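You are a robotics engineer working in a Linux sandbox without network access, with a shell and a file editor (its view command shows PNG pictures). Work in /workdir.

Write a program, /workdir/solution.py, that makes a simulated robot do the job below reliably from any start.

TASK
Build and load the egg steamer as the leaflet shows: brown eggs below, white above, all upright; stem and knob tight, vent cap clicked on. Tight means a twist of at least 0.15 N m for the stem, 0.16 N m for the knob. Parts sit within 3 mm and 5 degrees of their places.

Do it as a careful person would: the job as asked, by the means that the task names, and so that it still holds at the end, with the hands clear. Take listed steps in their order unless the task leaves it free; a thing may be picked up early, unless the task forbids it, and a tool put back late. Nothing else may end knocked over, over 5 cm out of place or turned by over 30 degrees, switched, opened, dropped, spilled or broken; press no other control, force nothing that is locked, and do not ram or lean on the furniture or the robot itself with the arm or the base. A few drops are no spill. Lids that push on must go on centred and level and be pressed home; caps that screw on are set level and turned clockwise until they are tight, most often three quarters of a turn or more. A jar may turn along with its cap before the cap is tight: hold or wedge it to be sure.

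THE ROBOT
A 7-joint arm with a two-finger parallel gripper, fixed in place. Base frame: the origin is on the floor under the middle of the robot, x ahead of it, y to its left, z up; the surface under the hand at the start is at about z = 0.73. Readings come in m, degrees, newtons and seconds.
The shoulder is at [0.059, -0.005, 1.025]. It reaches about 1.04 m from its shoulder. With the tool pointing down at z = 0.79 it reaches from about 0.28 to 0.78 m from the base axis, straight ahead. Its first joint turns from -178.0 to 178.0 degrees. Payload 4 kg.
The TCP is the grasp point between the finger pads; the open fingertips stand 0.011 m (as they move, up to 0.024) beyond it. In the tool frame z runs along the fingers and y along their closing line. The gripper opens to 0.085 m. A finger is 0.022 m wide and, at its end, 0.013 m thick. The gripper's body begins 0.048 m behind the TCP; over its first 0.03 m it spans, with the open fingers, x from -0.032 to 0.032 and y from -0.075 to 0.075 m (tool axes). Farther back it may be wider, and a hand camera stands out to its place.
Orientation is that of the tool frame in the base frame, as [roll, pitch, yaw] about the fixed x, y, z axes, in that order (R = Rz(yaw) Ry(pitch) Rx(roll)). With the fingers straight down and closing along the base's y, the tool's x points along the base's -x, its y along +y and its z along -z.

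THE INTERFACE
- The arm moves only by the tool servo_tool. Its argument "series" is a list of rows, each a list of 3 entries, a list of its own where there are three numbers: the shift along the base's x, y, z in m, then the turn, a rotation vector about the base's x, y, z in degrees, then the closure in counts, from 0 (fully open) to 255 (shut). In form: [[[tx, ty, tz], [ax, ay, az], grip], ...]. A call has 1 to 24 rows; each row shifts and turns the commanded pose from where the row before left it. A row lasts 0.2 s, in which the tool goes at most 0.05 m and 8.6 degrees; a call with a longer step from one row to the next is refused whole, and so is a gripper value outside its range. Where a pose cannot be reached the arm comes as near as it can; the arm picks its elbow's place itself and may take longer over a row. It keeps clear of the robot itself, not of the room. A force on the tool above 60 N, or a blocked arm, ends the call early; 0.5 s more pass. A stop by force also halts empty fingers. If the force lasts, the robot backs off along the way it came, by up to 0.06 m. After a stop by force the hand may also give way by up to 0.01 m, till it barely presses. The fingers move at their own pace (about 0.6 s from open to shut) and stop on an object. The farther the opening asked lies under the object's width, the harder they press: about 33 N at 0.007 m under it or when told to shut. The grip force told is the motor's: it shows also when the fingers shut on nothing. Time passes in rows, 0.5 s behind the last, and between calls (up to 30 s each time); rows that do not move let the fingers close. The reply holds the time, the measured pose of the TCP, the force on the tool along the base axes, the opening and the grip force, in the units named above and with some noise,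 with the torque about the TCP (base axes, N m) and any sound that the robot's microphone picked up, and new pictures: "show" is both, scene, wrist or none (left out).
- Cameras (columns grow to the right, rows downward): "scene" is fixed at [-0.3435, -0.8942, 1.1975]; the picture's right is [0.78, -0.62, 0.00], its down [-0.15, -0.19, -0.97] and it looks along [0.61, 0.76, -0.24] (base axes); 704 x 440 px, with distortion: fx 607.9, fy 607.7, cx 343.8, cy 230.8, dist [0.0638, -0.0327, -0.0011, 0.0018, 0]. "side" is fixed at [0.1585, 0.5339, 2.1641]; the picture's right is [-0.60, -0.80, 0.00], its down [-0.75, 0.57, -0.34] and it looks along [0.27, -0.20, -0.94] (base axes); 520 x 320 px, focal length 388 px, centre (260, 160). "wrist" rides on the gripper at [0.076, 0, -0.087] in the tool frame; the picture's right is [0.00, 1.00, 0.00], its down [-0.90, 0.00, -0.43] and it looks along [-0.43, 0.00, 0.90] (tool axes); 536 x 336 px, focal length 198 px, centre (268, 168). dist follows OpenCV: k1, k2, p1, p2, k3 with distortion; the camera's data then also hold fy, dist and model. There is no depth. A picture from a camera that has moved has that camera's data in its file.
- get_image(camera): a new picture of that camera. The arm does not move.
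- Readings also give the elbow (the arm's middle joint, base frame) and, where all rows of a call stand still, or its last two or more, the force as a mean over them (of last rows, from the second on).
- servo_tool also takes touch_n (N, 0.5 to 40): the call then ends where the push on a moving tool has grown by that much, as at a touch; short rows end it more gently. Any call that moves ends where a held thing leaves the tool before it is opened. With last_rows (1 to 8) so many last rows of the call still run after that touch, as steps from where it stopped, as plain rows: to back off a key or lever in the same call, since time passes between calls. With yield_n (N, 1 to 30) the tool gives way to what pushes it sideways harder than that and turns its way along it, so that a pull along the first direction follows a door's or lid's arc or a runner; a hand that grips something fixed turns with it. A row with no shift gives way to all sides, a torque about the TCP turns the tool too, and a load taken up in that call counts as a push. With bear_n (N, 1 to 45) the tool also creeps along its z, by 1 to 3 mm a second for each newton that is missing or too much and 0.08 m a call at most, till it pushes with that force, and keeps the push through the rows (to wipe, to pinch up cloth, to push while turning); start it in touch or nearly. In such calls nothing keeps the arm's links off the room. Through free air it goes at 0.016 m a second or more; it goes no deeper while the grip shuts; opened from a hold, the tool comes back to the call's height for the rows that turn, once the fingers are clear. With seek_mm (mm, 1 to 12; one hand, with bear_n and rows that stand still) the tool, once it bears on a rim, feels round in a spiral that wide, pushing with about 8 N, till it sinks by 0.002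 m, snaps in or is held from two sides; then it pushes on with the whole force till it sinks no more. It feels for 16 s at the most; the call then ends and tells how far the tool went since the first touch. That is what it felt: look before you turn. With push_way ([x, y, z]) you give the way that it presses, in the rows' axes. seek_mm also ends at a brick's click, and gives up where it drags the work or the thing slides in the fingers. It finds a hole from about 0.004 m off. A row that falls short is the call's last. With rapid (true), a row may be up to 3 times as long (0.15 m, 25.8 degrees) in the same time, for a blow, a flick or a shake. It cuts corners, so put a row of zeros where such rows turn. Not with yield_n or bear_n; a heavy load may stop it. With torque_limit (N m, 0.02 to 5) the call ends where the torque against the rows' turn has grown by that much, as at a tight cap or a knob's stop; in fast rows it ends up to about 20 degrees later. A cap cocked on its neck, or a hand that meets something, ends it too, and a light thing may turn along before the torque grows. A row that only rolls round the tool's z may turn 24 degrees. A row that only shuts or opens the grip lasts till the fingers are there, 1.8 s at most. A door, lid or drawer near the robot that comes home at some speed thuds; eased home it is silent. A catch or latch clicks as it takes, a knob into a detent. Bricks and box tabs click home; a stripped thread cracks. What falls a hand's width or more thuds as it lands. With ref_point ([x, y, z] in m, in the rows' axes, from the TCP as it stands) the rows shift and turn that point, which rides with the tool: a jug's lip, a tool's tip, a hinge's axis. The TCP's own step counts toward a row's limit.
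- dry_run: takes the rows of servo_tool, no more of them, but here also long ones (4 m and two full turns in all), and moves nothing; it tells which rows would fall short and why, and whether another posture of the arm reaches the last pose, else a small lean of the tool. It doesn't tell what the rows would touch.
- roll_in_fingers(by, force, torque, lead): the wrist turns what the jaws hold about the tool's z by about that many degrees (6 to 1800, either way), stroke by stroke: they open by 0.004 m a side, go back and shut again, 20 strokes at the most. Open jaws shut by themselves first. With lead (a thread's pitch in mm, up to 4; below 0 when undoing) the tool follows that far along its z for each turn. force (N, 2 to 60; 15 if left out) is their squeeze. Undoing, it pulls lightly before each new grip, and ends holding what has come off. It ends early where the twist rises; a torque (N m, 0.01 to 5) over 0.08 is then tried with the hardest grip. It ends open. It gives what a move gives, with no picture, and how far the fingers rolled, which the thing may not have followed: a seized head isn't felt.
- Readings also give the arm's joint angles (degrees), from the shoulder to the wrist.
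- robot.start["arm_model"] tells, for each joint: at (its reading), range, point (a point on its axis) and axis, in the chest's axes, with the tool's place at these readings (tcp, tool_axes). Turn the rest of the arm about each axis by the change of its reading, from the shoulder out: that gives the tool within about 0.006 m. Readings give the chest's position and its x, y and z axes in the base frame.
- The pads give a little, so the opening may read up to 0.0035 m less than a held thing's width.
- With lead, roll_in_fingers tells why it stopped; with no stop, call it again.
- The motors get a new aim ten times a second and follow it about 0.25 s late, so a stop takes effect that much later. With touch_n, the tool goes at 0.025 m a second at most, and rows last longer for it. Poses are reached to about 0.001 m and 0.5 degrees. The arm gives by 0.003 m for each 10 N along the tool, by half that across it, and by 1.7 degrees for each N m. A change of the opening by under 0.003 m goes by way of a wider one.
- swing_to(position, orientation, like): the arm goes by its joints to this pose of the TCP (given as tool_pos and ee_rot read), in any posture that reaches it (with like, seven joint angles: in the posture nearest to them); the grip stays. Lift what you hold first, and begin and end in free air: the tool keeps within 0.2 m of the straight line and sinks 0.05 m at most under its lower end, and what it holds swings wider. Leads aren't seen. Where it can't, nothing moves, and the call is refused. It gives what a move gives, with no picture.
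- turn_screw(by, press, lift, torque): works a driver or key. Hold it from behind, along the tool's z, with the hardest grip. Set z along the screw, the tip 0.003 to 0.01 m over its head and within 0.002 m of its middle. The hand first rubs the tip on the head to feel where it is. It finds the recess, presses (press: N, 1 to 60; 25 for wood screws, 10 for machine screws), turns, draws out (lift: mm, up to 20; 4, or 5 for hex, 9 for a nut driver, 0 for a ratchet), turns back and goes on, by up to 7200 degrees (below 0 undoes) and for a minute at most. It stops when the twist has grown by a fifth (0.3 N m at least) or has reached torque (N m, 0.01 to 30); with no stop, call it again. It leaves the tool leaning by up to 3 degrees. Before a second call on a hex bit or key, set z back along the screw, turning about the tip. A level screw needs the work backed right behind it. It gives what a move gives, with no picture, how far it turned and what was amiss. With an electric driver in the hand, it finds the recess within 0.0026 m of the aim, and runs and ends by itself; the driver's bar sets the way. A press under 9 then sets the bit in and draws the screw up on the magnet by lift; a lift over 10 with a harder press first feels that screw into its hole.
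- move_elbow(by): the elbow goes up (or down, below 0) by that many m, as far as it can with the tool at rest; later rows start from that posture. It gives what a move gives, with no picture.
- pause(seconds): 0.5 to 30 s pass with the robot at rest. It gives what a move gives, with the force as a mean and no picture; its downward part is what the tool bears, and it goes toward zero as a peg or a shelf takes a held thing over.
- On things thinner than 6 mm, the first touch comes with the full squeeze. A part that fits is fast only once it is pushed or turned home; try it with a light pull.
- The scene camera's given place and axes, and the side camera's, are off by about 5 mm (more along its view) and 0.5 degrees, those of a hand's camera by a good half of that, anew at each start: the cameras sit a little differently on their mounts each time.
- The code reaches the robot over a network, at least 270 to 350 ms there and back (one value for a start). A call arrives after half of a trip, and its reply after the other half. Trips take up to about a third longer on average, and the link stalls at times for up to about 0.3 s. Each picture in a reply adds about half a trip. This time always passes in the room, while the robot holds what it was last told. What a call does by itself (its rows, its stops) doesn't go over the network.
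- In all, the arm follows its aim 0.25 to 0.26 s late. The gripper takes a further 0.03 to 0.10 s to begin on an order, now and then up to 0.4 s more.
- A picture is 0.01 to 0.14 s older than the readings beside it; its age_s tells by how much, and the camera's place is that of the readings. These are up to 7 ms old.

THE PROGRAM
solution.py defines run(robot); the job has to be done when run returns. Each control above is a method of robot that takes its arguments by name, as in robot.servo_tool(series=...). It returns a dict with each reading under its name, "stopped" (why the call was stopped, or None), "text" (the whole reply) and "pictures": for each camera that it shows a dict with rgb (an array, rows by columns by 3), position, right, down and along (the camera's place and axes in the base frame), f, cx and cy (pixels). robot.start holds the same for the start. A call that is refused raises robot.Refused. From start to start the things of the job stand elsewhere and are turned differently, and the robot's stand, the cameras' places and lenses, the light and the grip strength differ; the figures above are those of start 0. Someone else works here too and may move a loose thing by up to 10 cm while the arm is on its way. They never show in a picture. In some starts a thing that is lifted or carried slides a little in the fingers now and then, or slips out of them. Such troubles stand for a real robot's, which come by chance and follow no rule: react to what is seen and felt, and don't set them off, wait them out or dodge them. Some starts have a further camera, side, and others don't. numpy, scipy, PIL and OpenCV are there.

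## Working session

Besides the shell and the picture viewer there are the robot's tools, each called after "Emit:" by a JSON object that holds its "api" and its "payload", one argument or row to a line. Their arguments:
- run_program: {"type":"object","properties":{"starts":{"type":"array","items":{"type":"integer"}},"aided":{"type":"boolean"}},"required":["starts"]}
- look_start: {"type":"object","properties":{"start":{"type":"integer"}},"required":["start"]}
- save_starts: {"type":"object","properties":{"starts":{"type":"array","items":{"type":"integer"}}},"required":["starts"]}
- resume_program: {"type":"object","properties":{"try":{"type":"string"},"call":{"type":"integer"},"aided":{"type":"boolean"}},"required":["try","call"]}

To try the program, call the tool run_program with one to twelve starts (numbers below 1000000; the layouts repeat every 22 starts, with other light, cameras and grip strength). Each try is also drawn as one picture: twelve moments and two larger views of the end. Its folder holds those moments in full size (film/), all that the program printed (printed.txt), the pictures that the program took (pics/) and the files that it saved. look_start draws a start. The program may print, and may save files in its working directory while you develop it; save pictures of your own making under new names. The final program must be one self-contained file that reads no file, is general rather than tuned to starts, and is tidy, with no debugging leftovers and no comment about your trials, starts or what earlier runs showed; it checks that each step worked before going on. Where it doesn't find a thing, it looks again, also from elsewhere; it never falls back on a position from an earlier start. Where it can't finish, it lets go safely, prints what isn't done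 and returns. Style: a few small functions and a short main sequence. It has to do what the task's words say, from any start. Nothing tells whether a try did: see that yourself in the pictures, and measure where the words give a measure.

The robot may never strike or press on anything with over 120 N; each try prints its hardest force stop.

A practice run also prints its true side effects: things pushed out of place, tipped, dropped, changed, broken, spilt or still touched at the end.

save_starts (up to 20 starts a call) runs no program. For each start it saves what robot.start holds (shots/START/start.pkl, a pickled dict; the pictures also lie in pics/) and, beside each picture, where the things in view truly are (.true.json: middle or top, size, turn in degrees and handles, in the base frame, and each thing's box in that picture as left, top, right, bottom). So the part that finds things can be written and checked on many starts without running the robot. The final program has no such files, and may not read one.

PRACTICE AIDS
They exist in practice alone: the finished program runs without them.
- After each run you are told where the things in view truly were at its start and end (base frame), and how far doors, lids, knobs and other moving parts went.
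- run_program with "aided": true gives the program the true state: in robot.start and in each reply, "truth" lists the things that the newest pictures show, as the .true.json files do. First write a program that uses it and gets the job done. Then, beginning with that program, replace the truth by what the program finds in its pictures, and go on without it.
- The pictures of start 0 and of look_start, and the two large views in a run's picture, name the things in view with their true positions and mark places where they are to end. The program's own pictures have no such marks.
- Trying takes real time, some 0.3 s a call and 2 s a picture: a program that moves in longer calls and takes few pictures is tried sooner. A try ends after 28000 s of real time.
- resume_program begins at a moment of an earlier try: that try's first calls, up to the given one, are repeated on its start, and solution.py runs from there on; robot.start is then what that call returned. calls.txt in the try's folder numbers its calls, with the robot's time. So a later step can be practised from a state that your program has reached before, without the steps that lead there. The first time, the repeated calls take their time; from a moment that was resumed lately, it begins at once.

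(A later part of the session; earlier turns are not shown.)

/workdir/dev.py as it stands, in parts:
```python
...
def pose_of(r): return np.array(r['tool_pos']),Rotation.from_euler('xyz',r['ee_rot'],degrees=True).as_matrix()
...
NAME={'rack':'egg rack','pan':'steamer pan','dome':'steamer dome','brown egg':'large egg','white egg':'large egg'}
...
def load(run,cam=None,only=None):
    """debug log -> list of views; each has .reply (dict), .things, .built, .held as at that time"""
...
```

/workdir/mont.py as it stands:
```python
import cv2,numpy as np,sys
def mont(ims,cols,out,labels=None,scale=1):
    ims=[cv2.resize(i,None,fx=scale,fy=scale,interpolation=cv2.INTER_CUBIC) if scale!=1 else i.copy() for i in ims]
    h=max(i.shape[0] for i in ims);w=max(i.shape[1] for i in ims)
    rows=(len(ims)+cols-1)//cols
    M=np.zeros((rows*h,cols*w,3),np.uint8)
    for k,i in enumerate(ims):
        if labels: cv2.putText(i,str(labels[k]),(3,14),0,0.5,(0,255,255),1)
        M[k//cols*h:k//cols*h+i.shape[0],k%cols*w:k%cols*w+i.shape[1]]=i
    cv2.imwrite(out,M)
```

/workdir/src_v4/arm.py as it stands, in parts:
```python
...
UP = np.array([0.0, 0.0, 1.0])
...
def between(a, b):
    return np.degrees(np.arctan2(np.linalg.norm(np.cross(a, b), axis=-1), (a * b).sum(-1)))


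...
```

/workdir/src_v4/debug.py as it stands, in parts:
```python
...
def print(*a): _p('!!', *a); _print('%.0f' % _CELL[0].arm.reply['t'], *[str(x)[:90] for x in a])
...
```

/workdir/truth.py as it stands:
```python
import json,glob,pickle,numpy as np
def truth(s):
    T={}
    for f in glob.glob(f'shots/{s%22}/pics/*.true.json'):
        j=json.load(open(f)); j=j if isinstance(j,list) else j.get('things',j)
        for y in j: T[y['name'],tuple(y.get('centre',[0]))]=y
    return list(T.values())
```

```bash
cd /workdir && f(){ sed 's/ q \[[^]]*\]//' runs/028_start$1/trace.txt | cut -c1-175; }; for s in 54 52; do f $s | sed -n '/step 11/,/step 12/p' | grep -v ' pic ' | awk '/fit check_hold/{n++; if(n>1) next} {print}' | sed -n '/place heading/,$p'; echo; done; for s in 44 52 53 54 55 56 59 61 62 63; do echo $s; f $s | sed -n '/step 11/,/step 12/p' | grep -E 'fit (update|confirm) .* rack|held release' | tail -3;  f $s | sed -n '/step 12/,/step 13/p' | grep 'fit update.*dome'; done
```

```text
1578.1   place heading -6 tilt 0 1.0 seat [0.4398 0.0743 0.7527]
1578.1      #667 st 10  [0.4626, -0.1855, 1.1026] F [0.2, -0.3, -2.3] Mz -0.01 w 0.0318 28.2 
1581.1      #668 st 1  [0.4625, -0.1867, 1.0974] F [-0.2, -0.5, -2.1] Mz 0.0 w 0.0318 27.8 
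1582.2   held check_hold dome [ 0.462  -0.1861  0.9414] tilt 0.2@-59 yaw 11.5
1582.2   fit check_hold 1v 1t q 0.98 dome [ 0.4621 -0.1861  0.9404] tilt 0.3@-110 yaw 11.5 TRUE [0.462, -0.186, 1.02] yaw 87.0 tilt 0
1582.2   fit confirm 1v 13t q 0.73 rack [0.4403 0.0738 0.8184] tilt 0.0@0 yaw -2.7 TRUE [0.439, 0.074, 0.828] yaw -94.0 tilt 0
1582.2   fit confirm 3v 13t q 0.63 rack [0.4398 0.0743 0.8177] tilt 0.0@0 yaw -2.8 TRUE [0.439, 0.074, 0.828] yaw -94.0 tilt 0
1582.2   fit confirm 3v 1t q 0.64 rack [0.4403 0.0744 0.8178] tilt 0.0@0 yaw -2.7 TRUE [0.439, 0.074, 0.828] yaw -94.0 tilt 0
1582.2      #670 st 10  [0.4402, 0.0739, 1.0985] F [-0.9, -0.1, -2.4] Mz -0.01 w 0.0318 27.9 
1587.8      #671 st 3  [0.4413, 0.0736, 1.0272] F [0.3, 0.7, -3.9] Mz 0.02 w 0.0318 27.2 
1589.3      #672 st 1  [0.4407, 0.0753, 1.029] F [-0.4, -0.4, -2.0] Mz 0.01 w 0.0318 27.5 
1590.6      #673 st 1  [0.4417, 0.0755, 1.0273] F [-0.2, -0.3, -3.0] Mz 0.02 w 0.0318 27.6 
1591.6      #674 st 24 {'touch_n': 3} [0.442, 0.0752, 0.9912] F [-0.4, 0.1, -3.0] Mz 0.0 w 0.0318 27.1 
1597.3      #675 st 24 {'touch_n': 3} [0.4425, 0.0761, 0.9566] F [-0.2, 0.0, -1.9] Mz -0.02 w 0.0318 27.3 
1603.0      #676 st 24 {'touch_n': 3} [0.4424, 0.077, 0.9212] F [0.1, -0.3, -2.9] Mz 0.0 w 0.0318 27.3 
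1608.7      #677 st 15 {'touch_n': 3} [0.443, 0.0762, 0.9091] F [0.0, 0.0, -1.0] Mz 0.05 w 0.0318 27.7 ['stopped in row 9: TOUCH']
1611.4   held release dome [0.4419 0.0754 0.7521] tilt 0.3@59 yaw 11.3
1611.4      #678 st 1  [0.4431, 0.0763, 0.9092] F [0.1, 0.2, 0.6] Mz 0.0 w 0.0466 0.0 ['mean force: [0.1, -0.19, -0.64]']
1612.7      #679 st 3  [0.4427, 0.077, 0.9692] F [0.0, 0.2, 0.5] Mz 0.02 w 0.0473 0.1 
1614.2 === step 12 vent cap after call 679

1499.5   place heading 11 tilt 0 1.0 seat [0.529  0.1958 0.7518]
1499.5      #651 st 24  [0.6904, -0.1042, 1.0786] F [-0.7, -0.4, -2.8] Mz 0.01 w 0.0315 20.4 ['out of reach, approached as far as the arm can: row 5 (row 5: joint 6 at its end
1502.0      #652 st 5  [0.6308, -0.0677, 1.079] F [0.6, -0.7, -1.2] Mz -0.03 w 0.0315 21.2 
1504.0      #653 swing_to 0  [0.3835, 0.4136, 1.0996] F [-0.8, -0.4, -2.2] Mz 0.0 w 0.0315 20.6 
1508.0      #654 st 1  [0.3851, 0.4122, 1.0994] F [-0.6, -0.3, -3.0] Mz 0.03 w 0.0315 20.3 
1509.1   held check_hold dome [0.3848 0.412  0.9441] tilt 0.1@34 yaw 1.3
1509.1   fit check_hold 1v 1t q 0.86 dome [0.3848 0.412  0.9451] tilt 0.3@114 yaw 1.2 TRUE [0.384, 0.412, 1.025] yaw -80.0 tilt 0
1509.1   fit confirm 1v 13t q 0.81 rack [0.5292 0.1959 0.8168] tilt 0.0@0 yaw -86.0 TRUE [0.529, 0.195, 0.828] yaw -87.0 tilt 0
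1509.1   fit confirm 3v 13t q 0.74 rack [0.529  0.1958 0.8168] tilt 0.0@0 yaw -85.9 TRUE [0.529, 0.195, 0.828] yaw -87.0 tilt 0
1509.1   fit confirm 3v 1t q 0.81 rack [0.529  0.1959 0.8167] tilt 0.0@0 yaw -85.7 TRUE [0.529, 0.195, 0.828] yaw -87.0 tilt 0
1509.1      #656 st 9  [0.5287, 0.1942, 1.0989] F [0.1, -0.8, -2.6] Mz -0.03 w 0.0315 21.0 
1514.0      #657 st 3  [0.5293, 0.1947, 1.0245] F [-0.3, -0.4, -1.9] Mz 0.01 w 0.0315 21.3 
1515.5      #658 st 1  [0.5295, 0.1946, 1.0234] F [-0.3, 0.1, -2.6] Mz 0.01 w 0.0315 20.0 
1516.5      #659 st 1  [0.5295, 0.1946, 1.0232] F [0.1, 0.0, -2.7] Mz 0.01 w 0.0315 20.4 
1517.5      #660 st 24 {'touch_n': 3} [0.5304, 0.195, 0.9884] F [-0.5, -0.3, -2.5] Mz -0.05 w 0.0315 20.8 
1523.1      #661 st 24 {'touch_n': 3} [0.5302, 0.1952, 0.9527] F [0.1, -0.3, -2.8] Mz -0.02 w 0.0315 20.4 
1528.7      #662 st 24 {'touch_n': 3} [0.5302, 0.1945, 0.9166] F [0.2, 0.1, -3.7] Mz 0.03 w 0.0315 20.5 
1534.4      #663 st 15 {'touch_n': 3} [0.5306, 0.1954, 0.9074] F [0.3, 0.7, -1.9] Mz 0.01 w 0.0315 20.7 ['stopped in row 9: TOUCH']
1537.0   held release dome [0.5305 0.1969 0.7531] tilt 0.4@-117 yaw 1.1
1537.0      #664 st 1  [0.5301, 0.195, 0.9075] F [0.2, -0.3, -0.4] Mz 0.03 w 0.0473 0.0 ['mean force: [0.08, 0.02, -0.33]']
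1538.2      #665 st 3  [0.5295, 0.1948, 0.9676] F [-0.3, 0.2, 1.1] Mz 0.02 w 0.0473 0.1 
1539.7 === step 12 vent cap after call 665

44
1617.5   fit confirm 3v 13t q 0.75 rack [0.591  0.0709 0.8178] tilt 0.0@0 yaw -64.0 TRUE [0.591, 0.071, 0.828] yaw 27.0 tilt 0
1617.5   fit confirm 3v 1t q 0.79 rack [0.591  0.0709 0.8179] tilt 0.0@0 yaw -63.9 TRUE [0.591, 0.071, 0.828] yaw 27.0 tilt 0
1646.0   held release dome [0.5921 0.071  0.7528] tilt 0.2@105 yaw -12.2
1656.2   fit update 2v 1t q 0.80 dome [0.5922 0.0714 0.7529] tilt 0.0@0 yaw -13.7 TRUE [0.592, 0.071, 0.832] yaw -121.0 tilt 0
52
1509.1   fit confirm 3v 13t q 0.74 rack [0.529  0.1958 0.8168] tilt 0.0@0 yaw -85.9 TRUE [0.529, 0.195, 0.828] yaw -87.0 tilt 0
1509.1   fit confirm 3v 1t q 0.81 rack [0.529  0.1959 0.8167] tilt 0.0@0 yaw -85.7 TRUE [0.529, 0.195, 0.828] yaw -87.0 tilt 0
1537.0   held release dome [0.5305 0.1969 0.7531] tilt 0.4@-117 yaw 1.1
1546.3   fit update 2v 1t q 0.86 dome [0.5299 0.1962 0.7516] tilt 0.0@0 yaw -1.1 TRUE [0.53, 0.196, 0.832] yaw -80.0 tilt 0
53
1438.4   fit confirm 3v 13t q 0.71 rack [0.5205 0.1312 0.8173] tilt 0.0@0 yaw 177.6 TRUE [0.521, 0.131, 0.828] yaw 179.0 tilt 0
1438.4   fit confirm 3v 1t q 0.77 rack [0.5205 0.1313 0.8174] tilt 0.0@0 yaw 177.4 TRUE [0.521, 0.131, 0.828] yaw 179.0 tilt 0
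1471.2   held release dome [0.5207 0.1318 0.7522] tilt 0.2@121 yaw -1.5
1480.7   fit update 2v 1t q 0.82 dome [0.5206 0.1319 0.7522] tilt 0.0@0 yaw -2.1 TRUE [0.521, 0.132, 0.832] yaw -165.0 tilt 0
54
1582.2   fit confirm 3v 13t q 0.63 rack [0.4398 0.0743 0.8177] tilt 0.0@0 yaw -2.8 TRUE [0.439, 0.074, 0.828] yaw -94.0 tilt 0
1582.2   fit confirm 3v 1t q 0.64 rack [0.4403 0.0744 0.8178] tilt 0.0@0 yaw -2.7 TRUE [0.439, 0.074, 0.828] yaw -94.0 tilt 0
1611.4   held release dome [0.4419 0.0754 0.7521] tilt 0.3@59 yaw 11.3
1621.3   fit update 2v 1t q 0.85 dome [0.4425 0.0762 0.7522] tilt 0.0@0 yaw 14.9 TRUE [0.442, 0.076, 0.832] yaw 87.0 tilt 0
55
1523.7   fit confirm 3v 13t q 0.75 rack [0.5371 0.0827 0.8172] tilt 0.0@0 yaw 89.9 TRUE [0.537, 0.082, 0.828] yaw -90.0 tilt 0
1523.7   fit confirm 3v 1t q 0.86 rack [0.5371 0.0826 0.8171] tilt 0.0@0 yaw 89.9 TRUE [0.537, 0.082, 0.828] yaw -90.0 tilt 0
1552.8   held release dome [0.5367 0.0832 0.7527] tilt 0.2@3 yaw 0.5
1563.4   fit update 2v 1t q 0.83 dome [0.5362 0.0839 0.7517] tilt 0.0@0 yaw -0.3 TRUE [0.536, 0.083, 0.832] yaw 176.0 tilt 0
56
1442.7   fit confirm 3v 13t q 0.72 rack [0.5874 0.1294 0.8173] tilt 0.0@0 yaw -1.0 TRUE [0.588, 0.129, 0.828] yaw 90.0 tilt 0
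1442.7   fit confirm 3v 1t q 0.83 rack [0.5876 0.1295 0.8171] tilt 0.0@0 yaw -1.0 TRUE [0.588, 0.129, 0.828] yaw 90.0 tilt 0
1472.7   held release dome [0.5877 0.1279 0.7524] tilt 0.1@14 yaw -0.2
1483.2   fit update 2v 1t q 0.85 dome [0.5878 0.1283 0.752 ] tilt 0.0@0 yaw 0.4 TRUE [0.588, 0.128, 0.832] yaw 79.0 tilt 0
59
1774.4   fit confirm 3v 13t q 0.72 rack [0.5206 0.1852 0.8171] tilt 0.0@0 yaw -0.3 TRUE [0.521, 0.185, 0.828] yaw -1.0 tilt 0
1774.4   fit confirm 3v 1t q 0.84 rack [0.5207 0.1853 0.8172] tilt 0.0@0 yaw -0.4 TRUE [0.521, 0.185, 0.828] yaw -1.0 tilt 0
1803.7   held release dome [0.5203 0.184  0.7524] tilt 0.3@147 yaw -0.4
1813.4   fit update 2v 1t q 0.83 dome [0.5194 0.1838 0.7518] tilt 0.0@0 yaw -4.7 TRUE [0.52, 0.184, 0.832] yaw 96.0 tilt 0
61
1904.0   fit confirm 3v 13t q 0.77 rack [0.4632 0.0673 0.8173] tilt 0.0@0 yaw -8.2 TRUE [0.463, 0.067, 0.828] yaw -9.0 tilt 0
1904.0   fit confirm 3v 1t q 0.79 rack [0.4633 0.0672 0.8172] tilt 0.0@0 yaw -8.2 TRUE [0.463, 0.067, 0.828] yaw -9.0 tilt 0
1931.6   held release dome [0.4638 0.0669 0.7527] tilt 0.2@34 yaw -9.0
1941.0   fit update 2v 1t q 0.92 dome [0.4643 0.067  0.752 ] tilt 0.0@0 yaw -9.8 TRUE [0.464, 0.067, 0.832] yaw 92.0 tilt 0
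62
2679.0   fit confirm 3v 13t q 0.59 rack [0.4889 0.1271 0.8164] tilt 0.0@0 yaw -1.9 TRUE [0.489, 0.127, 0.828] yaw 177.0 tilt 0
2679.0   fit confirm 3v 1t q 0.60 rack [0.4891 0.1274 0.8163] tilt 0.0@0 yaw -1.8 TRUE [0.489, 0.127, 0.828] yaw 177.0 tilt 0
2711.7   held release dome [0.4879 0.1277 0.7529] tilt 0.2@82 yaw -1.2
2722.1   fit update 2v 1t q 0.86 dome [0.4878 0.1282 0.7511] tilt 0.0@0 yaw -0.9 TRUE [0.488, 0.128, 0.832] yaw -96.0 tilt 0
63
1439.3   fit confirm 3v 13t q 0.71 rack [0.4858 0.131  0.817 ] tilt 0.0@0 yaw -1.2 TRUE [0.486, 0.131, 0.828] yaw 179.0 tilt 0
1439.3   fit confirm 3v 1t q 0.79 rack [0.4859 0.131  0.8171] tilt 0.0@0 yaw -1.2 TRUE [0.486, 0.131, 0.828] yaw 179.0 tilt 0
1468.8   held release dome [0.4864 0.1308 0.7522] tilt 0.4@152 yaw -0.6
1479.5   fit update 2v 1t q 0.87 dome [0.4855 0.1308 0.7516] tilt 0.0@0 yaw -3.4 TRUE [0.486, 0.131, 0.832] yaw -159.0 tilt 0
```

```bash
cd /workdir && f(){ sed 's/ q \[[^]]*\]//' runs/028_start$1/trace.txt | cut -c1-175; }; for s in 44 52 53 54 55 56 59 61 62 63; do echo $s; f $s | grep -E 'fit inspect .* (pan|rack)' | tail -2; done; echo; f 44 | sed -n '/step 1 /,/step 3/p' | grep -vE ' pic |check_hold' | grep -E 'fit|!!|search|step|held'
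```

```text
44
1572.2   fit inspect 4v 1t q 0.62 pan [0.591  0.0714 0.7297] tilt 0.0@0 yaw 122.9 TRUE [0.591, 0.072, 0.757] yaw -57.0 tilt 0
1572.2   fit inspect 4v 1t q 0.64 rack [0.5911 0.0709 0.8178] tilt 0.0@0 yaw -64.0 TRUE [0.591, 0.071, 0.828] yaw 27.0 tilt 0
52
1460.5   fit inspect 4v 1t q 0.64 pan [0.5291 0.195  0.7289] tilt 0.0@0 yaw 91.4 TRUE [0.529, 0.195, 0.757] yaw -89.0 tilt 0
1460.5   fit inspect 4v 1t q 0.64 rack [0.5291 0.1957 0.8167] tilt 0.0@0 yaw -85.8 TRUE [0.529, 0.195, 0.828] yaw -87.0 tilt 0
53
1388.5   fit inspect 4v 1t q 0.65 pan [0.5204 0.1307 0.7299] tilt 0.0@0 yaw 89.1 TRUE [0.521, 0.131, 0.757] yaw -91.0 tilt 0
1388.5   fit inspect 4v 1t q 0.63 rack [0.5205 0.1314 0.8173] tilt 0.0@0 yaw 177.6 TRUE [0.521, 0.131, 0.828] yaw 179.0 tilt 0
54
1537.5   fit inspect 4v 1t q 0.68 pan [0.44   0.075  0.7305] tilt 0.0@0 yaw 86.6 TRUE [0.439, 0.075, 0.757] yaw -93.0 tilt 0
1537.5   fit inspect 4v 1t q 0.53 rack [0.4399 0.0742 0.8178] tilt 0.0@0 yaw -2.8 TRUE [0.439, 0.074, 0.828] yaw -94.0 tilt 0
55
1479.0   fit inspect 4v 1t q 0.67 pan [0.5366 0.0819 0.7296] tilt 0.0@0 yaw 90.3 TRUE [0.537, 0.081, 0.757] yaw -90.0 tilt 0
1479.0   fit inspect 4v 1t q 0.61 rack [0.5372 0.0826 0.8171] tilt 0.0@0 yaw 89.9 TRUE [0.537, 0.082, 0.828] yaw -90.0 tilt 0
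56
1396.8   fit inspect 4v 1t q 0.61 pan [0.5866 0.1295 0.7299] tilt 0.0@0 yaw 89.8 TRUE [0.587, 0.13, 0.757] yaw -90.0 tilt 0
1396.8   fit inspect 4v 1t q 0.61 rack [0.5873 0.1294 0.8176] tilt 0.0@0 yaw -0.9 TRUE [0.588, 0.129, 0.828] yaw 90.0 tilt 0
59
1728.2   fit inspect 4v 1t q 0.66 pan [0.5213 0.1848 0.7289] tilt 0.0@0 yaw 89.6 TRUE [0.522, 0.185, 0.757] yaw -90.0 tilt 0
1728.2   fit inspect 4v 1t q 0.63 rack [0.5205 0.1852 0.8167] tilt 0.0@0 yaw -0.3 TRUE [0.521, 0.185, 0.828] yaw -1.0 tilt 0
61
1807.2   fit inspect 4v 1t q 0.70 pan [0.4633 0.0674 0.7299] tilt 0.0@0 yaw 81.1 TRUE [0.463, 0.067, 0.757] yaw -99.0 tilt 0
1807.2   fit inspect 4v 1t q 0.60 rack [0.4633 0.0671 0.8172] tilt 0.0@0 yaw -8.1 TRUE [0.463, 0.067, 0.828] yaw -9.0 tilt 0
62
2623.8   fit inspect 4v 1t q 0.62 pan [0.4892 0.1267 0.7293] tilt 0.0@0 yaw 88.9 TRUE [0.489, 0.127, 0.757] yaw -91.0 tilt 0
2623.8   fit inspect 4v 1t q 0.50 rack [0.4888 0.1274 0.8168] tilt 0.0@0 yaw -2.0 TRUE [0.489, 0.127, 0.828] yaw 177.0 tilt 0
63
1398.4   fit inspect 4v 1t q 0.69 pan [0.4861 0.1304 0.7293] tilt 0.0@0 yaw 89.7 TRUE [0.487, 0.131, 0.757] yaw -90.0 tilt 0
1398.4   fit inspect 4v 1t q 0.59 rack [0.4857 0.1309 0.817 ] tilt 0.0@0 yaw -1.2 TRUE [0.486, 0.131, 0.828] yaw 179.0 tilt 0

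 114.1 === step 1 lower rack after call 45
 125.2   fit update 2v 1t q 0.61 pan [0.5132 0.0859 0.7304] tilt 0.0@0 yaw 88.6 TRUE [0.513, 0.086, 0.757] yaw -91.0 tilt 0
 137.3   fit update 2v 1t q 0.93 rack [0.7232 0.2366 0.7312] tilt 0.0@0 yaw 88.4 TRUE [0.723, 0.237, 0.741] yaw -92.0 tilt 0
 147.3   fit confirm 1v 1t q 0.06 rack [0.7226 0.2346 0.7313] tilt 0.0@0 yaw 88.0 TRUE [0.722, 0.179, 0.741] yaw -92.0 tilt 0
 147.3 !! Setback: the rack is not where it was
 159.8   fit update 2v 1t q 0.59 pan [0.5132 0.0859 0.7303] tilt 0.0@0 yaw 88.7 TRUE [0.513, 0.086, 0.757] yaw -91.0 tilt 0
 170.4   fit update 2v 1t q 0.06 rack [0.723  0.2342 0.7312] tilt 0.0@0 yaw 88.9 TRUE [0.722, 0.179, 0.741] yaw -92.0 tilt 0
 170.4   search rack ['rack [0.7217 0.1783 0.7313] tilt 0.0@0 yaw -1.6']
 181.0   fit confirm 1v 1t q 0.94 rack [0.7215 0.1786 0.7311] tilt 0.0@0 yaw -1.6 TRUE [0.722, 0.179, 0.741] yaw -92.0 tilt 0
 181.0   fit confirm 3v 1t q 0.91 rack [0.7216 0.1785 0.7312] tilt 0.0@0 yaw -1.5 TRUE [0.722, 0.179, 0.741] yaw -92.0 tilt 0
 206.5   fit confirm 1v 1t q 0.54 pan [0.5138 0.0864 0.7303] tilt 0.0@0 yaw 88.6 TRUE [0.513, 0.086, 0.757] yaw -91.0 tilt 0
 206.5   fit confirm 3v 1t q 0.55 pan [0.5132 0.086  0.7304] tilt 0.0@0 yaw 88.7 TRUE [0.513, 0.086, 0.757] yaw -91.0 tilt 0
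 223.3   held release rack [0.5131 0.0855 0.7511] tilt 0.1@-15 yaw -90.2
 226.1 === step 2 lining up the lower rack after call 101
 249.1   fit update 4v 2t q 0.70 rack [0.5132 0.0854 0.7506] tilt 0.0@0 yaw -90.2 TRUE [0.513, 0.085, 0.761] yaw 180.0 tilt 0
 249.1   fit inspect 4v 1t q 0.57 pan [0.5133 0.0858 0.7306] tilt 0.0@0 yaw 88.6 TRUE [0.513, 0.086, 0.757] yaw -91.0 tilt 0
 249.1   fit inspect 4v 1t q 0.82 rack [0.5131 0.0852 0.7506] tilt 0.0@0 yaw -90.2 TRUE [0.513, 0.085, 0.761] yaw 180.0 tilt 0
 249.1 === step 3 stem after call 114
```

```bash
cd /workdir && f(){ sed 's/ q \[[^]]*\]//' runs/028_start$1/trace.txt | cut -c1-175; }; f 44 | sed -n '/step 4 /,/step 10/p' | grep -vE ' pic |check_hold' | grep -E 'fit (inspect|update .* (rack|pan))|!!|search|step|held release (rack|knob)' | tail -42;  f 44 | sed -n '/step 8 /,/step 9/p' | awk '/fit check_hold/{n++; if(n%12!=1) next} {print}' | sed -n '/place heading/,$p' | head -70
```

```text
 311.6 === step 4 tightening the stem after call 149
 319.9   fit update 2v 3t q 0.73 rack [0.5109 0.0844 0.7509] tilt 0.0@0 yaw -90.3 TRUE [0.51, 0.084, 0.761] yaw 180.0 tilt 0
 455.9   fit update 4v 3t q 0.68 rack [0.5107 0.0838 0.7507] tilt 0.0@0 yaw -90.6 TRUE [0.51, 0.084, 0.761] yaw 179.0 tilt 0
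 455.9   fit inspect 4v 1t q 0.54 pan [0.5109 0.0844 0.7304] tilt 0.0@0 yaw 88.5 TRUE [0.511, 0.085, 0.757] yaw -92.0 tilt 0
 455.9   fit inspect 4v 1t q 0.80 rack [0.5107 0.0838 0.7507] tilt 0.0@0 yaw -90.8 TRUE [0.51, 0.084, 0.761] yaw 179.0 tilt 0
 455.9 === step 5 brown eggs after call 181
 466.9   fit update 2v 3t q 0.72 rack [0.5107 0.0837 0.7507] tilt 0.0@0 yaw -90.8 TRUE [0.51, 0.084, 0.761] yaw 179.0 tilt 0
 536.8   fit update 2v 4t q 0.71 rack [0.5106 0.084  0.751 ] tilt 0.0@0 yaw -90.7 TRUE [0.51, 0.084, 0.761] yaw 179.0 tilt 0
 603.1   fit update 2v 5t q 0.67 rack [0.5107 0.0838 0.751 ] tilt 0.0@0 yaw -90.8 TRUE [0.51, 0.084, 0.761] yaw 179.0 tilt 0
 669.5   fit update 2v 6t q 0.66 rack [0.5104 0.0839 0.7509] tilt 0.0@0 yaw -90.7 TRUE [0.51, 0.084, 0.761] yaw 179.0 tilt 0
 764.3   fit update 4v 7t q 0.60 rack [0.5106 0.0838 0.7508] tilt 0.0@0 yaw -90.9 TRUE [0.51, 0.084, 0.761] yaw 179.0 tilt 0
 764.3   fit inspect 4v 1t q 0.57 pan [0.5109 0.0844 0.7303] tilt 0.0@0 yaw 88.5 TRUE [0.511, 0.085, 0.757] yaw -92.0 tilt 0
 764.3   fit inspect 4v 1t q 0.83 rack [0.5107 0.0839 0.7508] tilt 0.0@0 yaw -90.8 TRUE [0.51, 0.084, 0.761] yaw 179.0 tilt 0
 764.3 === step 6 upper rack after call 334
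 776.3   fit update 2v 7t q 0.66 rack [0.5106 0.0839 0.751 ] tilt 0.0@0 yaw -90.7 TRUE [0.51, 0.084, 0.761] yaw 179.0 tilt 0
 790.5   fit update 2v 1t q 0.94 rack [0.7041 0.4839 0.7312] tilt 0.0@0 yaw -7.2 TRUE [0.704, 0.484, 0.741] yaw 83.0 tilt 0
 844.5   held release rack [0.5116 0.0843 0.8181] tilt 0.3@-121 yaw -90.1
 847.2 === step 7 lining up the upper rack after call 375
 867.2   fit update 4v 8t q 0.62 rack [0.5115 0.0839 0.8179] tilt 0.0@0 yaw -90.2 TRUE [0.512, 0.084, 0.828] yaw 0.0 tilt 0
 867.2   fit inspect 4v 1t q 0.65 pan [0.5107 0.0844 0.7301] tilt 0.0@0 yaw 88.5 TRUE [0.511, 0.084, 0.757] yaw -92.0 tilt 0
 867.2   fit inspect 4v 1t q 0.67 rack [0.5116 0.0839 0.8179] tilt 0.0@0 yaw -90.2 TRUE [0.512, 0.084, 0.828] yaw 0.0 tilt 0
 867.2 === step 8 knob after call 387
 878.4   fit update 2v 8t q 0.66 rack [0.5118 0.0838 0.818 ] tilt 0.0@0 yaw -90.2 TRUE [0.512, 0.084, 0.828] yaw 0.0 tilt 0
 952.2 !! Setback: the knob did not come to rest in its place
 962.5   fit update 2v 8t q 0.05 rack [0.5069 0.0829 0.8184] tilt 0.0@0 yaw -93.1 TRUE [0.476, -0.019, 0.857] yaw -168.0 tilt 0
 962.5   search rack []
 973.1   fit update 4v 8t q 0.05 rack [0.5082 0.0836 0.8175] tilt 0.0@0 yaw -91.5 TRUE [0.597, 0.014, 0.858] yaw -99.0 tilt 0
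 973.1   search rack []
 993.2   fit update 6v 8t q 0.03 rack [0.5094 0.0838 0.8206] tilt 0.0@0 yaw -91.2 TRUE [0.592, 0.071, 0.828] yaw 30.0 tilt 0
 993.2   search rack []
 993.2 !! Setback: the rack is not to be seen
1010.6   fit update 2v 8t q 0.03 rack [0.5144 0.0859 0.8177] tilt 0.0@0 yaw -86.1 TRUE [0.592, 0.071, 0.828] yaw 30.0 tilt 0
1010.6   search rack ['rack [0.5918 0.0713 0.8182] tilt 0.0@0 yaw -59.6']
1027.0   held release knob [0.5921 0.0717 0.8485] tilt 0.2@91 yaw 14.4
1030.4 === step 9 tightening the knob after call 462
1039.7   fit update 2v 9t q 0.59 rack [0.5909 0.071  0.818 ] tilt 0.0@0 yaw -59.5 TRUE [0.591, 0.071, 0.828] yaw 31.0 tilt 0
1282.0   fit update 4v 9t q 0.55 rack [0.591  0.0711 0.8178] tilt 0.0@0 yaw -62.7 TRUE [0.591, 0.071, 0.828] yaw 27.0 tilt 0
1282.0   fit inspect 4v 1t q 0.47 pan [0.591  0.0714 0.7299] tilt 0.0@0 yaw 118.8 TRUE [0.591, 0.072, 0.757] yaw -57.0 tilt 0
1282.0   fit inspect 4v 1t q 0.62 rack [0.5909 0.071  0.8178] tilt 0.0@0 yaw -62.7 TRUE [0.591, 0.071, 0.828] yaw 27.0 tilt 0
1282.0 === step 10 white eggs after call 502
 907.5   place heading -12 tilt 0 1.0 seat [0.5118 0.0838 0.847 ]
 907.5      #408 st 11  [0.5105, 0.0851, 0.9681] F [-0.3, -0.6, -0.6] Mz -0.04 w 0.0274 21.9 
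 910.7      #409 st 2  [0.5123, 0.0851, 0.9082] F [-0.6, 0.2, 0.3] Mz 0.01 w 0.0274 21.7 
 912.0    pic 89 set_on
 912.0   held check_hold knob [0.5121 0.085  0.8808] tilt 0.2@89 yaw -1.6
 912.0   fit check_hold 1v 1t q 0.86 knob [0.5119 0.085  0.8811] tilt 0.4@16 yaw -1.6 TRUE [0.512, 0.085, 0.89] yaw -70.0 tilt 0
 912.0   fit confirm 1v 8t q 0.71 rack [0.5115 0.0839 0.8181] tilt 0.0@0 yaw -90.2 TRUE [0.512, 0.084, 0.828] yaw 0.0 tilt 0
 912.0   fit confirm 3v 8t q 0.66 rack [0.5117 0.0838 0.818 ] tilt 0.0@0 yaw -90.2 TRUE [0.512, 0.084, 0.828] yaw 0.0 tilt 0
 912.0   fit confirm 3v 1t q 0.68 rack [0.5117 0.0838 0.818 ] tilt 0.0@0 yaw -90.2 TRUE [0.512, 0.084, 0.828] yaw 0.0 tilt 0
 912.0      #411 st 1  [0.5112, 0.0835, 0.8843] F [-0.1, 0.5, -0.7] Mz -0.01 w 0.0274 21.0 
 915.3      #412 st 1  [0.5132, 0.0842, 0.8813] F [0.4, 0.3, -1.1] Mz 0.01 w 0.0274 21.6 
 916.5      #413 st 1  [0.5124, 0.0828, 0.8817] F [0.3, 0.4, -1.0] Mz 0.03 w 0.0274 21.3 
 917.6      #414 st 1  [0.5117, 0.0836, 0.8817] F [0.0, -0.1, -0.9] Mz -0.02 w 0.0274 21.3 
 918.7      #415 st 14 {'touch_n': 3} [0.5126, 0.0832, 0.8779] F [0.1, -0.1, 0.7] Mz 0.03 w 0.0274 21.3 ['stopped in row 5: TOUCH']
 920.6    pic 90 set_on
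 920.6   held check_hold knob [0.5122 0.0833 0.8508] tilt 0.5@-60 yaw -1.6
 920.6   fit check_hold 1v 1t q 0.78 knob [0.5136 0.0831 0.8515] tilt 1.0@-43 yaw -1.6 TRUE [0.512, 0.083, 0.86] yaw -70.0 tilt 0
 920.6      #417 st 3 {'bear_n': 8, 'push_way': [0, 0, -1]} [0.5126, 0.0835, 0.8774] F [-3.4, 0.0, 8.2] Mz 0.01 w 0.0274 21.6 ['mean force: [-2.24, -0.02, 7.1]']
 923.3      #418 st 1  [0.5122, 0.0833, 0.8771] F [-1.7, 2.5, 2.9] Mz -0.03 w 0.0274 21.5 
 924.5      #419 st 11 {'touch_n': 3} [0.5121, 0.0834, 0.8771] F [-1.0, 1.0, 0.2] Mz 0.02 w 0.0274 21.6 ['stopped in row 3: TOUCH']
 926.0    pic 91 set_on
 926.0   held check_hold knob [0.5131 0.0833 0.8507] tilt 1.0@-43 yaw -1.6
 926.0   fit check_hold 1v 1t q 0.44 knob [0.5168 0.0832 0.8549] tilt 1.1@-41 yaw -1.7 TRUE [0.512, 0.084, 0.859] yaw -70.0 tilt 0
 926.0      #421 st 3 {'bear_n': 8, 'push_way': [0, 0, -1]} [0.5119, 0.0838, 0.8746] F [-1.9, 2.9, 3.6] Mz -0.01 w 0.0274 21.5 ['mean force: [-2.01, 1.74, 5.41]']
 928.5      #422 st 1  [0.5119, 0.0838, 0.8746] F [-1.4, 2.3, -1.0] Mz 0.01 w 0.0274 21.2 
 929.6      #423 st 13 {'touch_n': 3} [0.5119, 0.0838, 0.8746] F [-0.7, 3.4, 1.0] Mz 0.01 w 0.0274 21.8 ['stopped in row 3: TOUCH']
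 931.1    pic 92 set_on
 931.1   held check_hold knob [0.5177 0.0837 0.8542] tilt 2.4@-9 yaw -1.6
 931.1   fit check_hold 1v 1t q 0.65 knob [0.5174 0.0835 0.8544] tilt 2.5@-15 yaw -1.6 TRUE [0.511, 0.084, 0.857] yaw -72.0 tilt 0
 931.1      #425 st 3 {'bear_n': 8, 'push_way': [0, 0, -1], 'seek_mm': 3} [0.5115, 0.0792, 0.8734] F [4.3, 1.8, 4.9] Mz 0.04 w 0.0274 20.7 ['mean force: [-0.5, -0.06, 7.59]', 
 949.6      #426 st 1  [0.509, 0.079, 0.8734] F [2.8, 1.7, 1.0] Mz -0.01 w 0.0274 21.2 
 950.7      #427 st 13 {'touch_n': 3} [0.5089, 0.0791, 0.8734] F [2.7, 0.9, 1.2] Mz 0.01 w 0.0274 21.0 ['stopped in row 3: TOUCH']
 952.2    pic 93 set_on
 952.2   held check_hold knob [0.5146 0.0788 0.8532] tilt 2.0@-15 yaw -1.3
 952.2   fit check_hold 1v 1t q 0.78 knob [0.5145 0.0787 0.8545] tilt 2.1@-15 yaw -1.3 TRUE [0.508, 0.079, 0.857] yaw -73.0 tilt 0
 952.2 !! Setback: the knob did not come to rest in its place
 952.2 > recover
 952.2      #429 st 3  [0.507, 0.079, 0.9329] F [0.1, -0.3, -11.7] Mz 0.01 w 0.0274 21.0 
 955.0 > locate rack
 955.0      #430 st 6  [0.4436, 0.1665, 0.9712] F [0.3, -0.2, -10.3] Mz 0.03 w 0.0274 21.0 
 957.1      #431 st 1  [0.4427, 0.1669, 0.9694] F [-0.2, -0.1, -11.8] Mz 0.01 w 0.0274 21.3 
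 958.1    pic 94 locate
 958.1      #433 st 8  [0.4776, -0.0187, 0.9684] F [-0.8, 0.2, -12.5] Mz -0.02 w 0.0274 21.0 
 961.3      #434 st 1  [0.477, -0.0177, 0.9697] F [0.1, 0.3, -11.6] Mz -0.02 w 0.0274 21.2 
 962.5    pic 95 locate
 962.5   fit update 2v 8t q 0.05 rack [0.5069 0.0829 0.8184] tilt 0.0@0 yaw -93.1 TRUE [0.476, -0.019, 0.857] yaw -168.0 tilt 0
 962.5   search rack []
 962.5      #436 st 16  [0.4097, 0.0482, 0.9697] F [0.5, 0.4, -11.5] Mz -0.01 w 0.0274 21.5 
 967.8      #437 st 1  [0.411, 0.0477, 0.9703] F [0.0, -0.3, -12.1] Mz -0.02 w 0.0274 20.8 
 968.8    pic 96 locate
 968.8      #439 st 8  [0.5967, 0.0169, 0.9678] F [0.2, -0.3, -12.2] Mz -0.03 w 0.0274 20.9 
 972.1      #440 st 1  [0.5962, 0.0161, 0.9702] F [-0.2, 0.0, -11.8] Mz -0.02 w 0.0274 20.9 
 973.1    pic 97 locate
 973.1   fit update 4v 8t q 0.05 rack [0.5082 0.0836 0.8175] tilt 0.0@0 yaw -91.5 TRUE [0.597, 0.014, 0.858] yaw -99.0 tilt 0
 973.1   search rack []
 973.1      #442 st 24  [0.5709, 0.1597, 0.9702] F [0.2, 1.3, -0.8] Mz -0.03 w 0.0274 21.2 
 985.7      #443 st 6  [0.5644, 0.1771, 0.9699] F [-0.7, 0.9, -0.8] Mz -0.03 w 0.0274 21.6 
 987.9      #444 st 1  [0.5668, 0.1764, 0.9694] F [0.1, 0.0, -0.9] Mz 0.01 w 0.0274 21.1 
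 989.0    pic 98 locate
 989.0      #446 st 8  [0.4029, 0.0821, 0.9693] F [-0.3, 0.4, 0.8] Mz 0.0 w 0.0274 21.2 
 992.1      #447 st 1  [0.4042, 0.0807, 0.9703] F [0.5, 0.4, -0.2] Mz -0.03 w 0.0274 21.1 
 993.2    pic 99 locate
 993.2   fit update 6v 8t q 0.03 rack [0.5094 0.0838 0.8206] tilt 0.0@0 yaw -91.2 TRUE [0.592, 0.071, 0.828] yaw 30.0 tilt 0
 993.2   search rack []
 993.2 !! Setback: the rack is not to be seen
 993.2 > recover
 993.2 > locate rack
 993.2      #449 st 16  [0.445, 0.1666, 0.9699] F [0.3, -1.0, -0.4] Mz 0.0 w 0.0274 21.1 
1005.2      #450 st 1  [0.4423, 0.1667, 0.9691] F [0.6, -0.7, 0.3] Mz -0.05 w 0.0274 21.5 
1006.4    pic 100 locate
```

```bash
cd /workdir && f(){ sed 's/ q \[[^]]*\]//' runs/028_start$1/trace.txt | cut -c1-185; }; f 61 | sed -n '/step 8 /,/step 9/p' | awk '/fit check_hold/{n++; if(n%12!=1) next} {print}' | sed -n '/place heading/,$p' | grep -v ' pic ' | head -60; cat t16.py
```

```text
1122.5   place heading 8 tilt 10 1.0 seat [0.4628 0.0816 0.8463]
1122.5      #512 st 13  [0.4773, 0.0852, 0.9673] F [-0.2, -0.2, -0.6] Mz -0.01 w 0.0277 23.8 
1126.0      #513 st 2  [0.4648, 0.0831, 0.9106] F [0.4, -1.0, 1.4] Mz 0.05 w 0.0277 23.5 
1127.3   held check_hold knob [0.4617 0.0821 0.8804] tilt 0.1@19 yaw -1.9
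1127.3   fit check_hold 1v 1t q 0.73 knob [0.4618 0.0824 0.8817] tilt 1.0@38 yaw -1.9 TRUE [0.461, 0.082, 0.892] yaw 64.0 tilt 0
1127.3   fit confirm 1v 8t q 0.69 rack [0.4627 0.0816 0.8173] tilt 0.0@0 yaw -0.5 TRUE [0.463, 0.081, 0.828] yaw -1.0 tilt 0
1127.3   fit confirm 3v 8t q 0.67 rack [0.4628 0.0816 0.8173] tilt 0.0@0 yaw -0.5 TRUE [0.463, 0.081, 0.828] yaw -1.0 tilt 0
1127.3   fit confirm 3v 1t q 0.67 rack [0.4628 0.0816 0.8173] tilt 0.0@0 yaw -0.6 TRUE [0.463, 0.081, 0.828] yaw -1.0 tilt 0
1127.3      #515 st 1  [0.4649, 0.0813, 0.8857] F [0.7, -0.6, 0.4] Mz 0.01 w 0.0277 23.5 
1130.4      #516 st 1  [0.4637, 0.0821, 0.8819] F [-1.0, 0.2, -0.1] Mz 0.05 w 0.0277 23.2 
1131.5      #517 st 1  [0.465, 0.081, 0.8815] F [-0.7, 0.1, -0.3] Mz 0.01 w 0.0277 23.3 
1132.5      #518 st 1  [0.465, 0.0811, 0.8817] F [0.6, 0.1, 0.0] Mz 0.04 w 0.0277 23.5 
1133.6      #519 st 1  [0.4642, 0.082, 0.8815] F [-0.6, -0.3, 0.0] Mz 0.02 w 0.0277 23.8 
1134.7      #520 st 13 {'touch_n': 3} [0.4649, 0.0817, 0.8789] F [-0.2, 0.8, 0.3] Mz 0.01 w 0.0277 23.6 ['stopped in row 4: TOUCH']
1136.4   held check_hold knob [0.4631 0.0816 0.8505] tilt 0.3@152 yaw -1.8
1136.4   fit check_hold 1v 1t q 0.41 knob [0.4666 0.0825 0.8519] tilt 0.5@-7 yaw -1.9 TRUE [0.462, 0.081, 0.859] yaw 64.0 tilt 0
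1136.4      #522 st 3 {'bear_n': 8, 'push_way': [0, 0, -1]} [0.4652, 0.082, 0.8764] F [-2.7, -0.7, 10.9] Mz 0.01 w 0.0277 23.8 ['mean force: [-1.66, -0.79, 7.06]']
1139.0      #523 st 1  [0.4652, 0.082, 0.8764] F [-1.3, -0.9, 2.9] Mz 0.02 w 0.0277 23.3 
1140.0      #524 st 15 {'touch_n': 3} [0.4652, 0.082, 0.8764] F [-0.7, -0.3, 1.0] Mz 0.02 w 0.0277 23.6 ['stopped in row 3: TOUCH']
1141.5   held check_hold knob [0.4737 0.0854 0.8556] tilt 2.4@27 yaw -1.8
1141.5   fit check_hold 1v 1t q 0.77 knob [0.4718 0.0847 0.855 ] tilt 2.1@31 yaw -1.7 TRUE [0.462, 0.081, 0.857] yaw 64.0 tilt 0
1141.5      #526 st 3 {'bear_n': 8, 'push_way': [0, 0, -1]} [0.4653, 0.082, 0.8764] F [-1.4, -0.7, 8.6] Mz 0.01 w 0.0277 23.6 ['mean force: [-1.44, -0.35, 7.56]']
1144.0      #527 st 1  [0.4654, 0.0819, 0.8764] F [0.0, 0.4, 2.5] Mz 0.01 w 0.0277 23.9 
1145.1      #528 st 14 {'touch_n': 3} [0.4653, 0.082, 0.8764] F [0.4, -0.4, 0.9] Mz -0.01 w 0.0277 23.5 ['stopped in row 2: TOUCH']
1146.4   held check_hold knob [0.4719 0.0847 0.855 ] tilt 2.1@31 yaw -1.7
1146.4   fit check_hold 1v 1t q 0.76 knob [0.4715 0.0845 0.8544] tilt 2.4@28 yaw -1.7 TRUE [0.462, 0.081, 0.857] yaw 64.0 tilt 0
1146.4      #530 st 3 {'bear_n': 8, 'push_way': [0, 0, -1], 'seek_mm': 3} [0.4667, 0.0783, 0.8762] F [1.8, 4.6, 7.2] Mz -0.04 w 0.0277 23.1 ['mean force: [-0.43, -0.84, 7.72]', 'the too
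1165.0      #531 st 1  [0.4654, 0.0764, 0.8765] F [0.9, 2.3, 2.9] Mz 0.04 w 0.0277 23.0 
1166.0      #532 st 14 {'touch_n': 3} [0.4651, 0.0763, 0.8766] F [1.1, 1.0, 0.3] Mz -0.05 w 0.0277 23.6 ['stopped in row 3: TOUCH']
1167.5   held check_hold knob [0.4715 0.0791 0.8547] tilt 1.7@18 yaw -1.8
1167.5   fit check_hold 1v 1t q 0.81 knob [0.4717 0.079  0.8546] tilt 2.7@12 yaw -1.8 TRUE [0.462, 0.076, 0.857] yaw 64.0 tilt 1
1167.5 !! Setback: the knob did not come to rest in its place
1167.5 > recover
1167.5      #534 st 3  [0.464, 0.0746, 0.9376] F [0.3, 0.0, -0.3] Mz 0.02 w 0.0277 23.2 
1170.0 > locate rack
1170.0      #535 st 7  [0.3928, 0.164, 0.9678] F [0.6, -0.3, -0.4] Mz -0.01 w 0.0277 23.4 
1172.3      #536 st 1  [0.3933, 0.1635, 0.9681] F [0.1, -0.6, 0.5] Mz 0.0 w 0.0277 23.1 
1173.4      #538 st 8  [0.4292, -0.0217, 0.9685] F [-0.4, 0.5, -0.7] Mz -0.02 w 0.0277 23.6 
1176.5      #539 st 1  [0.4301, -0.0208, 0.9689] F [-0.4, -0.1, 0.4] Mz 0.03 w 0.0277 23.3 
1177.6   fit update 2v 8t q 0.61 rack [0.4632 0.0762 0.8174] tilt 0.0@0 yaw -2.1 TRUE [0.463, 0.076, 0.828] yaw -2.0 tilt 0
1177.6   place heading 7 tilt 5 1.0 seat [0.4632 0.0762 0.8464]
1177.6      #541 st 5  [0.4619, 0.0738, 0.9686] F [0.7, -0.1, -0.1] Mz -0.03 w 0.0277 22.8 
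1181.3      #542 st 3  [0.4551, 0.0731, 0.9022] F [-0.7, -0.1, 0.2] Mz -0.03 w 0.0277 23.6 
1182.8   held check_hold knob [0.4628 0.0758 0.8805] tilt 0.1@-129 yaw -3.2
1182.8   fit check_hold 1v 1t q 0.52 knob [0.4581 0.0743 0.8771] tilt 7.0@-161 yaw -3.4 TRUE [0.453, 0.072, 0.883] yaw 62.0 tilt 3
1182.8   fit confirm 1v 8t q 0.66 rack [0.463  0.0762 0.8175] tilt 0.0@0 yaw -2.0 TRUE [0.463, 0.076, 0.828] yaw -2.0 tilt 0
1182.8   fit confirm 3v 8t q 0.61 rack [0.4631 0.0762 0.8175] tilt 0.0@0 yaw -2.1 TRUE [0.463, 0.076, 0.828] yaw -2.0 tilt 0
1182.8   fit confirm 3v 1t q 0.68 rack [0.4631 0.0761 0.8175] tilt 0.0@0 yaw -2.1 TRUE [0.463, 0.076, 0.828] yaw -2.0 tilt 0
1182.8      #544 st 1  [0.4641, 0.0755, 0.8839] F [0.7, -0.1, 0.2] Mz 0.02 w 0.0277 22.9 
1185.8      #545 st 1  [0.4638, 0.0769, 0.8813] F [-0.5, 0.1, -0.1] Mz 0.01 w 0.0277 24.0 
1186.9      #546 st 1  [0.4646, 0.0761, 0.8804] F [-0.5, 0.3, -0.6] Mz 0.04 w 0.0277 23.6 
1187.9      #547 st 1  [0.4639, 0.0754, 0.8818] F [-0.2, 0.1, -0.7] Mz -0.06 w 0.0277 23.4 
1189.1      #548 st 1  [0.464, 0.0763, 0.8806] F [-0.6, -0.5, -0.3] Mz -0.01 w 0.0277 23.1 
1190.3      #549 st 13 {'touch_n': 3} [0.4643, 0.0765, 0.8782] F [0.0, -0.5, -0.3] Mz 0.02 w 0.0277 23.0 ['stopped in row 4: TOUCH']
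1192.0   held check_hold knob [0.4634 0.0766 0.8507] tilt 0.3@70 yaw -3.2
1192.0   fit check_hold 1v 1t q 0.38 knob [0.468  0.0779 0.854 ] tilt 1.2@20 yaw -3.2 TRUE [0.462, 0.076, 0.859] yaw 62.0 tilt 0
1192.0      #551 st 3 {'bear_n': 8, 'push_way': [0, 0, -1]} [0.4645, 0.0766, 0.8763] F [-1.6, -0.4, 10.3] Mz -0.03 w 0.0277 23.8 ['mean force: [-1.12, -0.47, 6.44]']
1194.5      #552 st 1  [0.4644, 0.0767, 0.8763] F [-0.3, -1.3, 4.2] Mz 0.03 w 0.0277 23.3 
1195.6      #553 st 15 {'touch_n': 3} [0.4643, 0.0766, 0.8763] F [-0.6, -0.3, 1.1] Mz -0.04 w 0.0277 22.7 ['stopped in row 2: TOUCH']
1196.9   held check_hold knob [0.4727 0.0798 0.8565] tilt 2.7@27 yaw -3.2
import re,sys,glob,numpy as np
H={'rack':.011,'stem':.039,'knob':.0105,'vent cap':.0075,'dome':.08,'brown egg':.0023,'white egg':.0023}
for f in sorted(glob.glob(f'runs/{sys.argv[1]}*/trace.txt')):
    L=open(f).read().split('\n');print(f)
    for i,l in enumerate(L):
        if 'fit check_hold' in l:
            m=re.search(r'q (\S+) (.*?) \[(.*?)\] tilt (\S+) yaw (\S+) TRUE \[(.*?)\] yaw (\S+) tilt (\S+)',l)
            p=re.search(r'\[(.*?)\] tilt (\S+)',L[i-1])
            if not m: print('   ?',l);continue
            fitp=np.array(m[3].split(),float);tr=np.array(m[6].split(','),float)-[0,0,H[m[2]]];pr=np.array(p[1].split(),float)
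            e1,e2=(pr-tr)*1000,(fitp-tr)*1000
            flag=np.abs(e1).max()>2 or np.abs(e2).max()>2 or float(m[1])<.5 or float(m[8])>2.5
            if flag or len(sys.argv)>2: print('  %7s %-9s q %s prior-true %s fit-true %s tilt prior %s fit %s true %s'%(l.split()[0],m[2],m[1],e1.round(1),e2.round(1),p[2],m[4],m[8]))
```

```bash
cd /workdir && cat > t25.py <<'EOF'
# true slides in the tool frame
from dev import *
H={'rack':.011,'stem':.039,'knob':.0105,'vent cap':.0075,'dome':.08,'brown egg':.0023,'white egg':.0023}
tot={}
for f in sorted(glob.glob('runs/02[28]_*/log.pkl')):
    L=pickle.load(open(f,'rb'));first=None;src=None;last=None
    for i,r in enumerate(L):
        if not r['in_hand']: continue
        n,a,b=r['in_hand'];P,R=pose_of(r['pose'])
        key=tuple(r['source'][0])
        if key!=src: src=key;first=(a,b);last=np.zeros(3);tot[n]=tot.get(n,0)+1;R0=r['source'][1]
        c=P+R@(first[0]+first[1][:,2]*H[n])
        T=[u for u in r['truth'] or [] if u['name']==NAME.get(n,n)]
        if not T: continue
        t=min(T,key=lambda u:np.linalg.norm(np.array(u['centre'])-c));d=(np.array(t['centre'])-c)*1000
        if np.linalg.norm(d@R-last)>2.8:
            print(f[5:16],i,r['tag'],n,'tool',(d@R).round(1),'world',d.round(1),'hand tilt %.0f grasp tilt %.0f'%(between(R[:,2],-UP),between(R0[:,2],-UP)),'true tilt',t['tilt'],'prior tilt %.0f'%between((R@first[1])[:,2],UP),'w',r['pose']['width']);last=d@R
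    del L
print(tot)
EOF
python3 t25.py
```

```text
022_start47 134 locate dome tool [-0.9 -0.2  4.6] world [-0.9 -0.1 -4.6] hand tilt 0 grasp tilt 0 true tilt 1 prior tilt 0 w 0.0315
022_start47 135 locate dome tool [-0.3 -0.1  9.9] world [-0.3 -0.  -9.9] hand tilt 0 grasp tilt 0 true tilt 1 prior tilt 0 w 0.0315
022_start47 136 set_on dome tool [ 0.4  0.6 14.6] world [  0.6   0.5 -14.6] hand tilt 1 grasp tilt 0 true tilt 0 prior tilt 0 w 0.0312
022_start49 82 seat_egg brown egg tool [-0.2 -0.5  2.8] world [-0.3  0.9 -2.6] hand tilt 12 grasp tilt 10 true tilt 2 prior tilt 0 w 0.0429
022_start58 114 set_on knob tool [ 1.6  0.3 -2.5] world [1.4 0.8 2.5] hand tilt 0 grasp tilt 0 true tilt 0 prior tilt 0 w 0.0277
028_start52 109 seat_egg white egg tool [ 3.8 -0.2  7.2] world [-0.6  6.1 -5.4] hand tilt 21 grasp tilt 21 true tilt 2 prior tilt 0 w 0.0418
028_start56 96 seat_egg white egg tool [-2.1  0.1  5. ] world [-0.8  1.9 -5. ] hand tilt 0 grasp tilt 0 true tilt 0 prior tilt 0 w 0.0423
028_start60 113 seat_egg white egg tool [ 3.4 -0.3 -1.2] world [-1.3 -3.1  1.2] hand tilt 0 grasp tilt 0 true tilt 1 prior tilt 0 w 0.0422
028_start62 80 seat_egg brown egg tool [-1.5 -0.   2.4] world [-1.   1.  -2.5] hand tilt 2 grasp tilt 0 true tilt 2 prior tilt 0 w 0.0432
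028_start62 100 seat_egg brown egg tool [-1.7  0.   2.5] world [-1.   1.4 -2.5] hand tilt 0 grasp tilt 0 true tilt 2 prior tilt 0 w 0.043
028_start62 120 seat_egg brown egg tool [-1.7 -0.4  2.4] world [-0.6  1.6 -2.4] hand tilt 0 grasp tilt 0 true tilt 3 prior tilt 0 w 0.0427
028_start62 130 seat_egg brown egg tool [-1.2 -0.3  2.9] world [-0.6  1.  -2.9] hand tilt 5 grasp tilt 0 true tilt 3 prior tilt 0 w 0.0423
028_start62 166 seat_egg brown egg tool [-1.3 -0.3  2.7] world [-0.5  1.3 -2.7] hand tilt 0 grasp tilt 0 true tilt 1 prior tilt 0 w 0.0428
028_start62 186 seat_egg brown egg tool [-1.2  0.1  3.5] world [-0.8  0.9 -3.5] hand tilt 0 grasp tilt 0 true tilt 3 prior tilt 0 w 0.0429
028_start63 132 set_on dome tool [-0.   0.   3.2] world [ 0.  -0.  -3.2] hand tilt 0 grasp tilt 0 true tilt 0 prior tilt 0 w 0.0316
{'rack': 38, 'stem': 19, 'brown egg': 106, 'knob': 18, 'white egg': 78, 'dome': 17, 'vent cap': 16}
```

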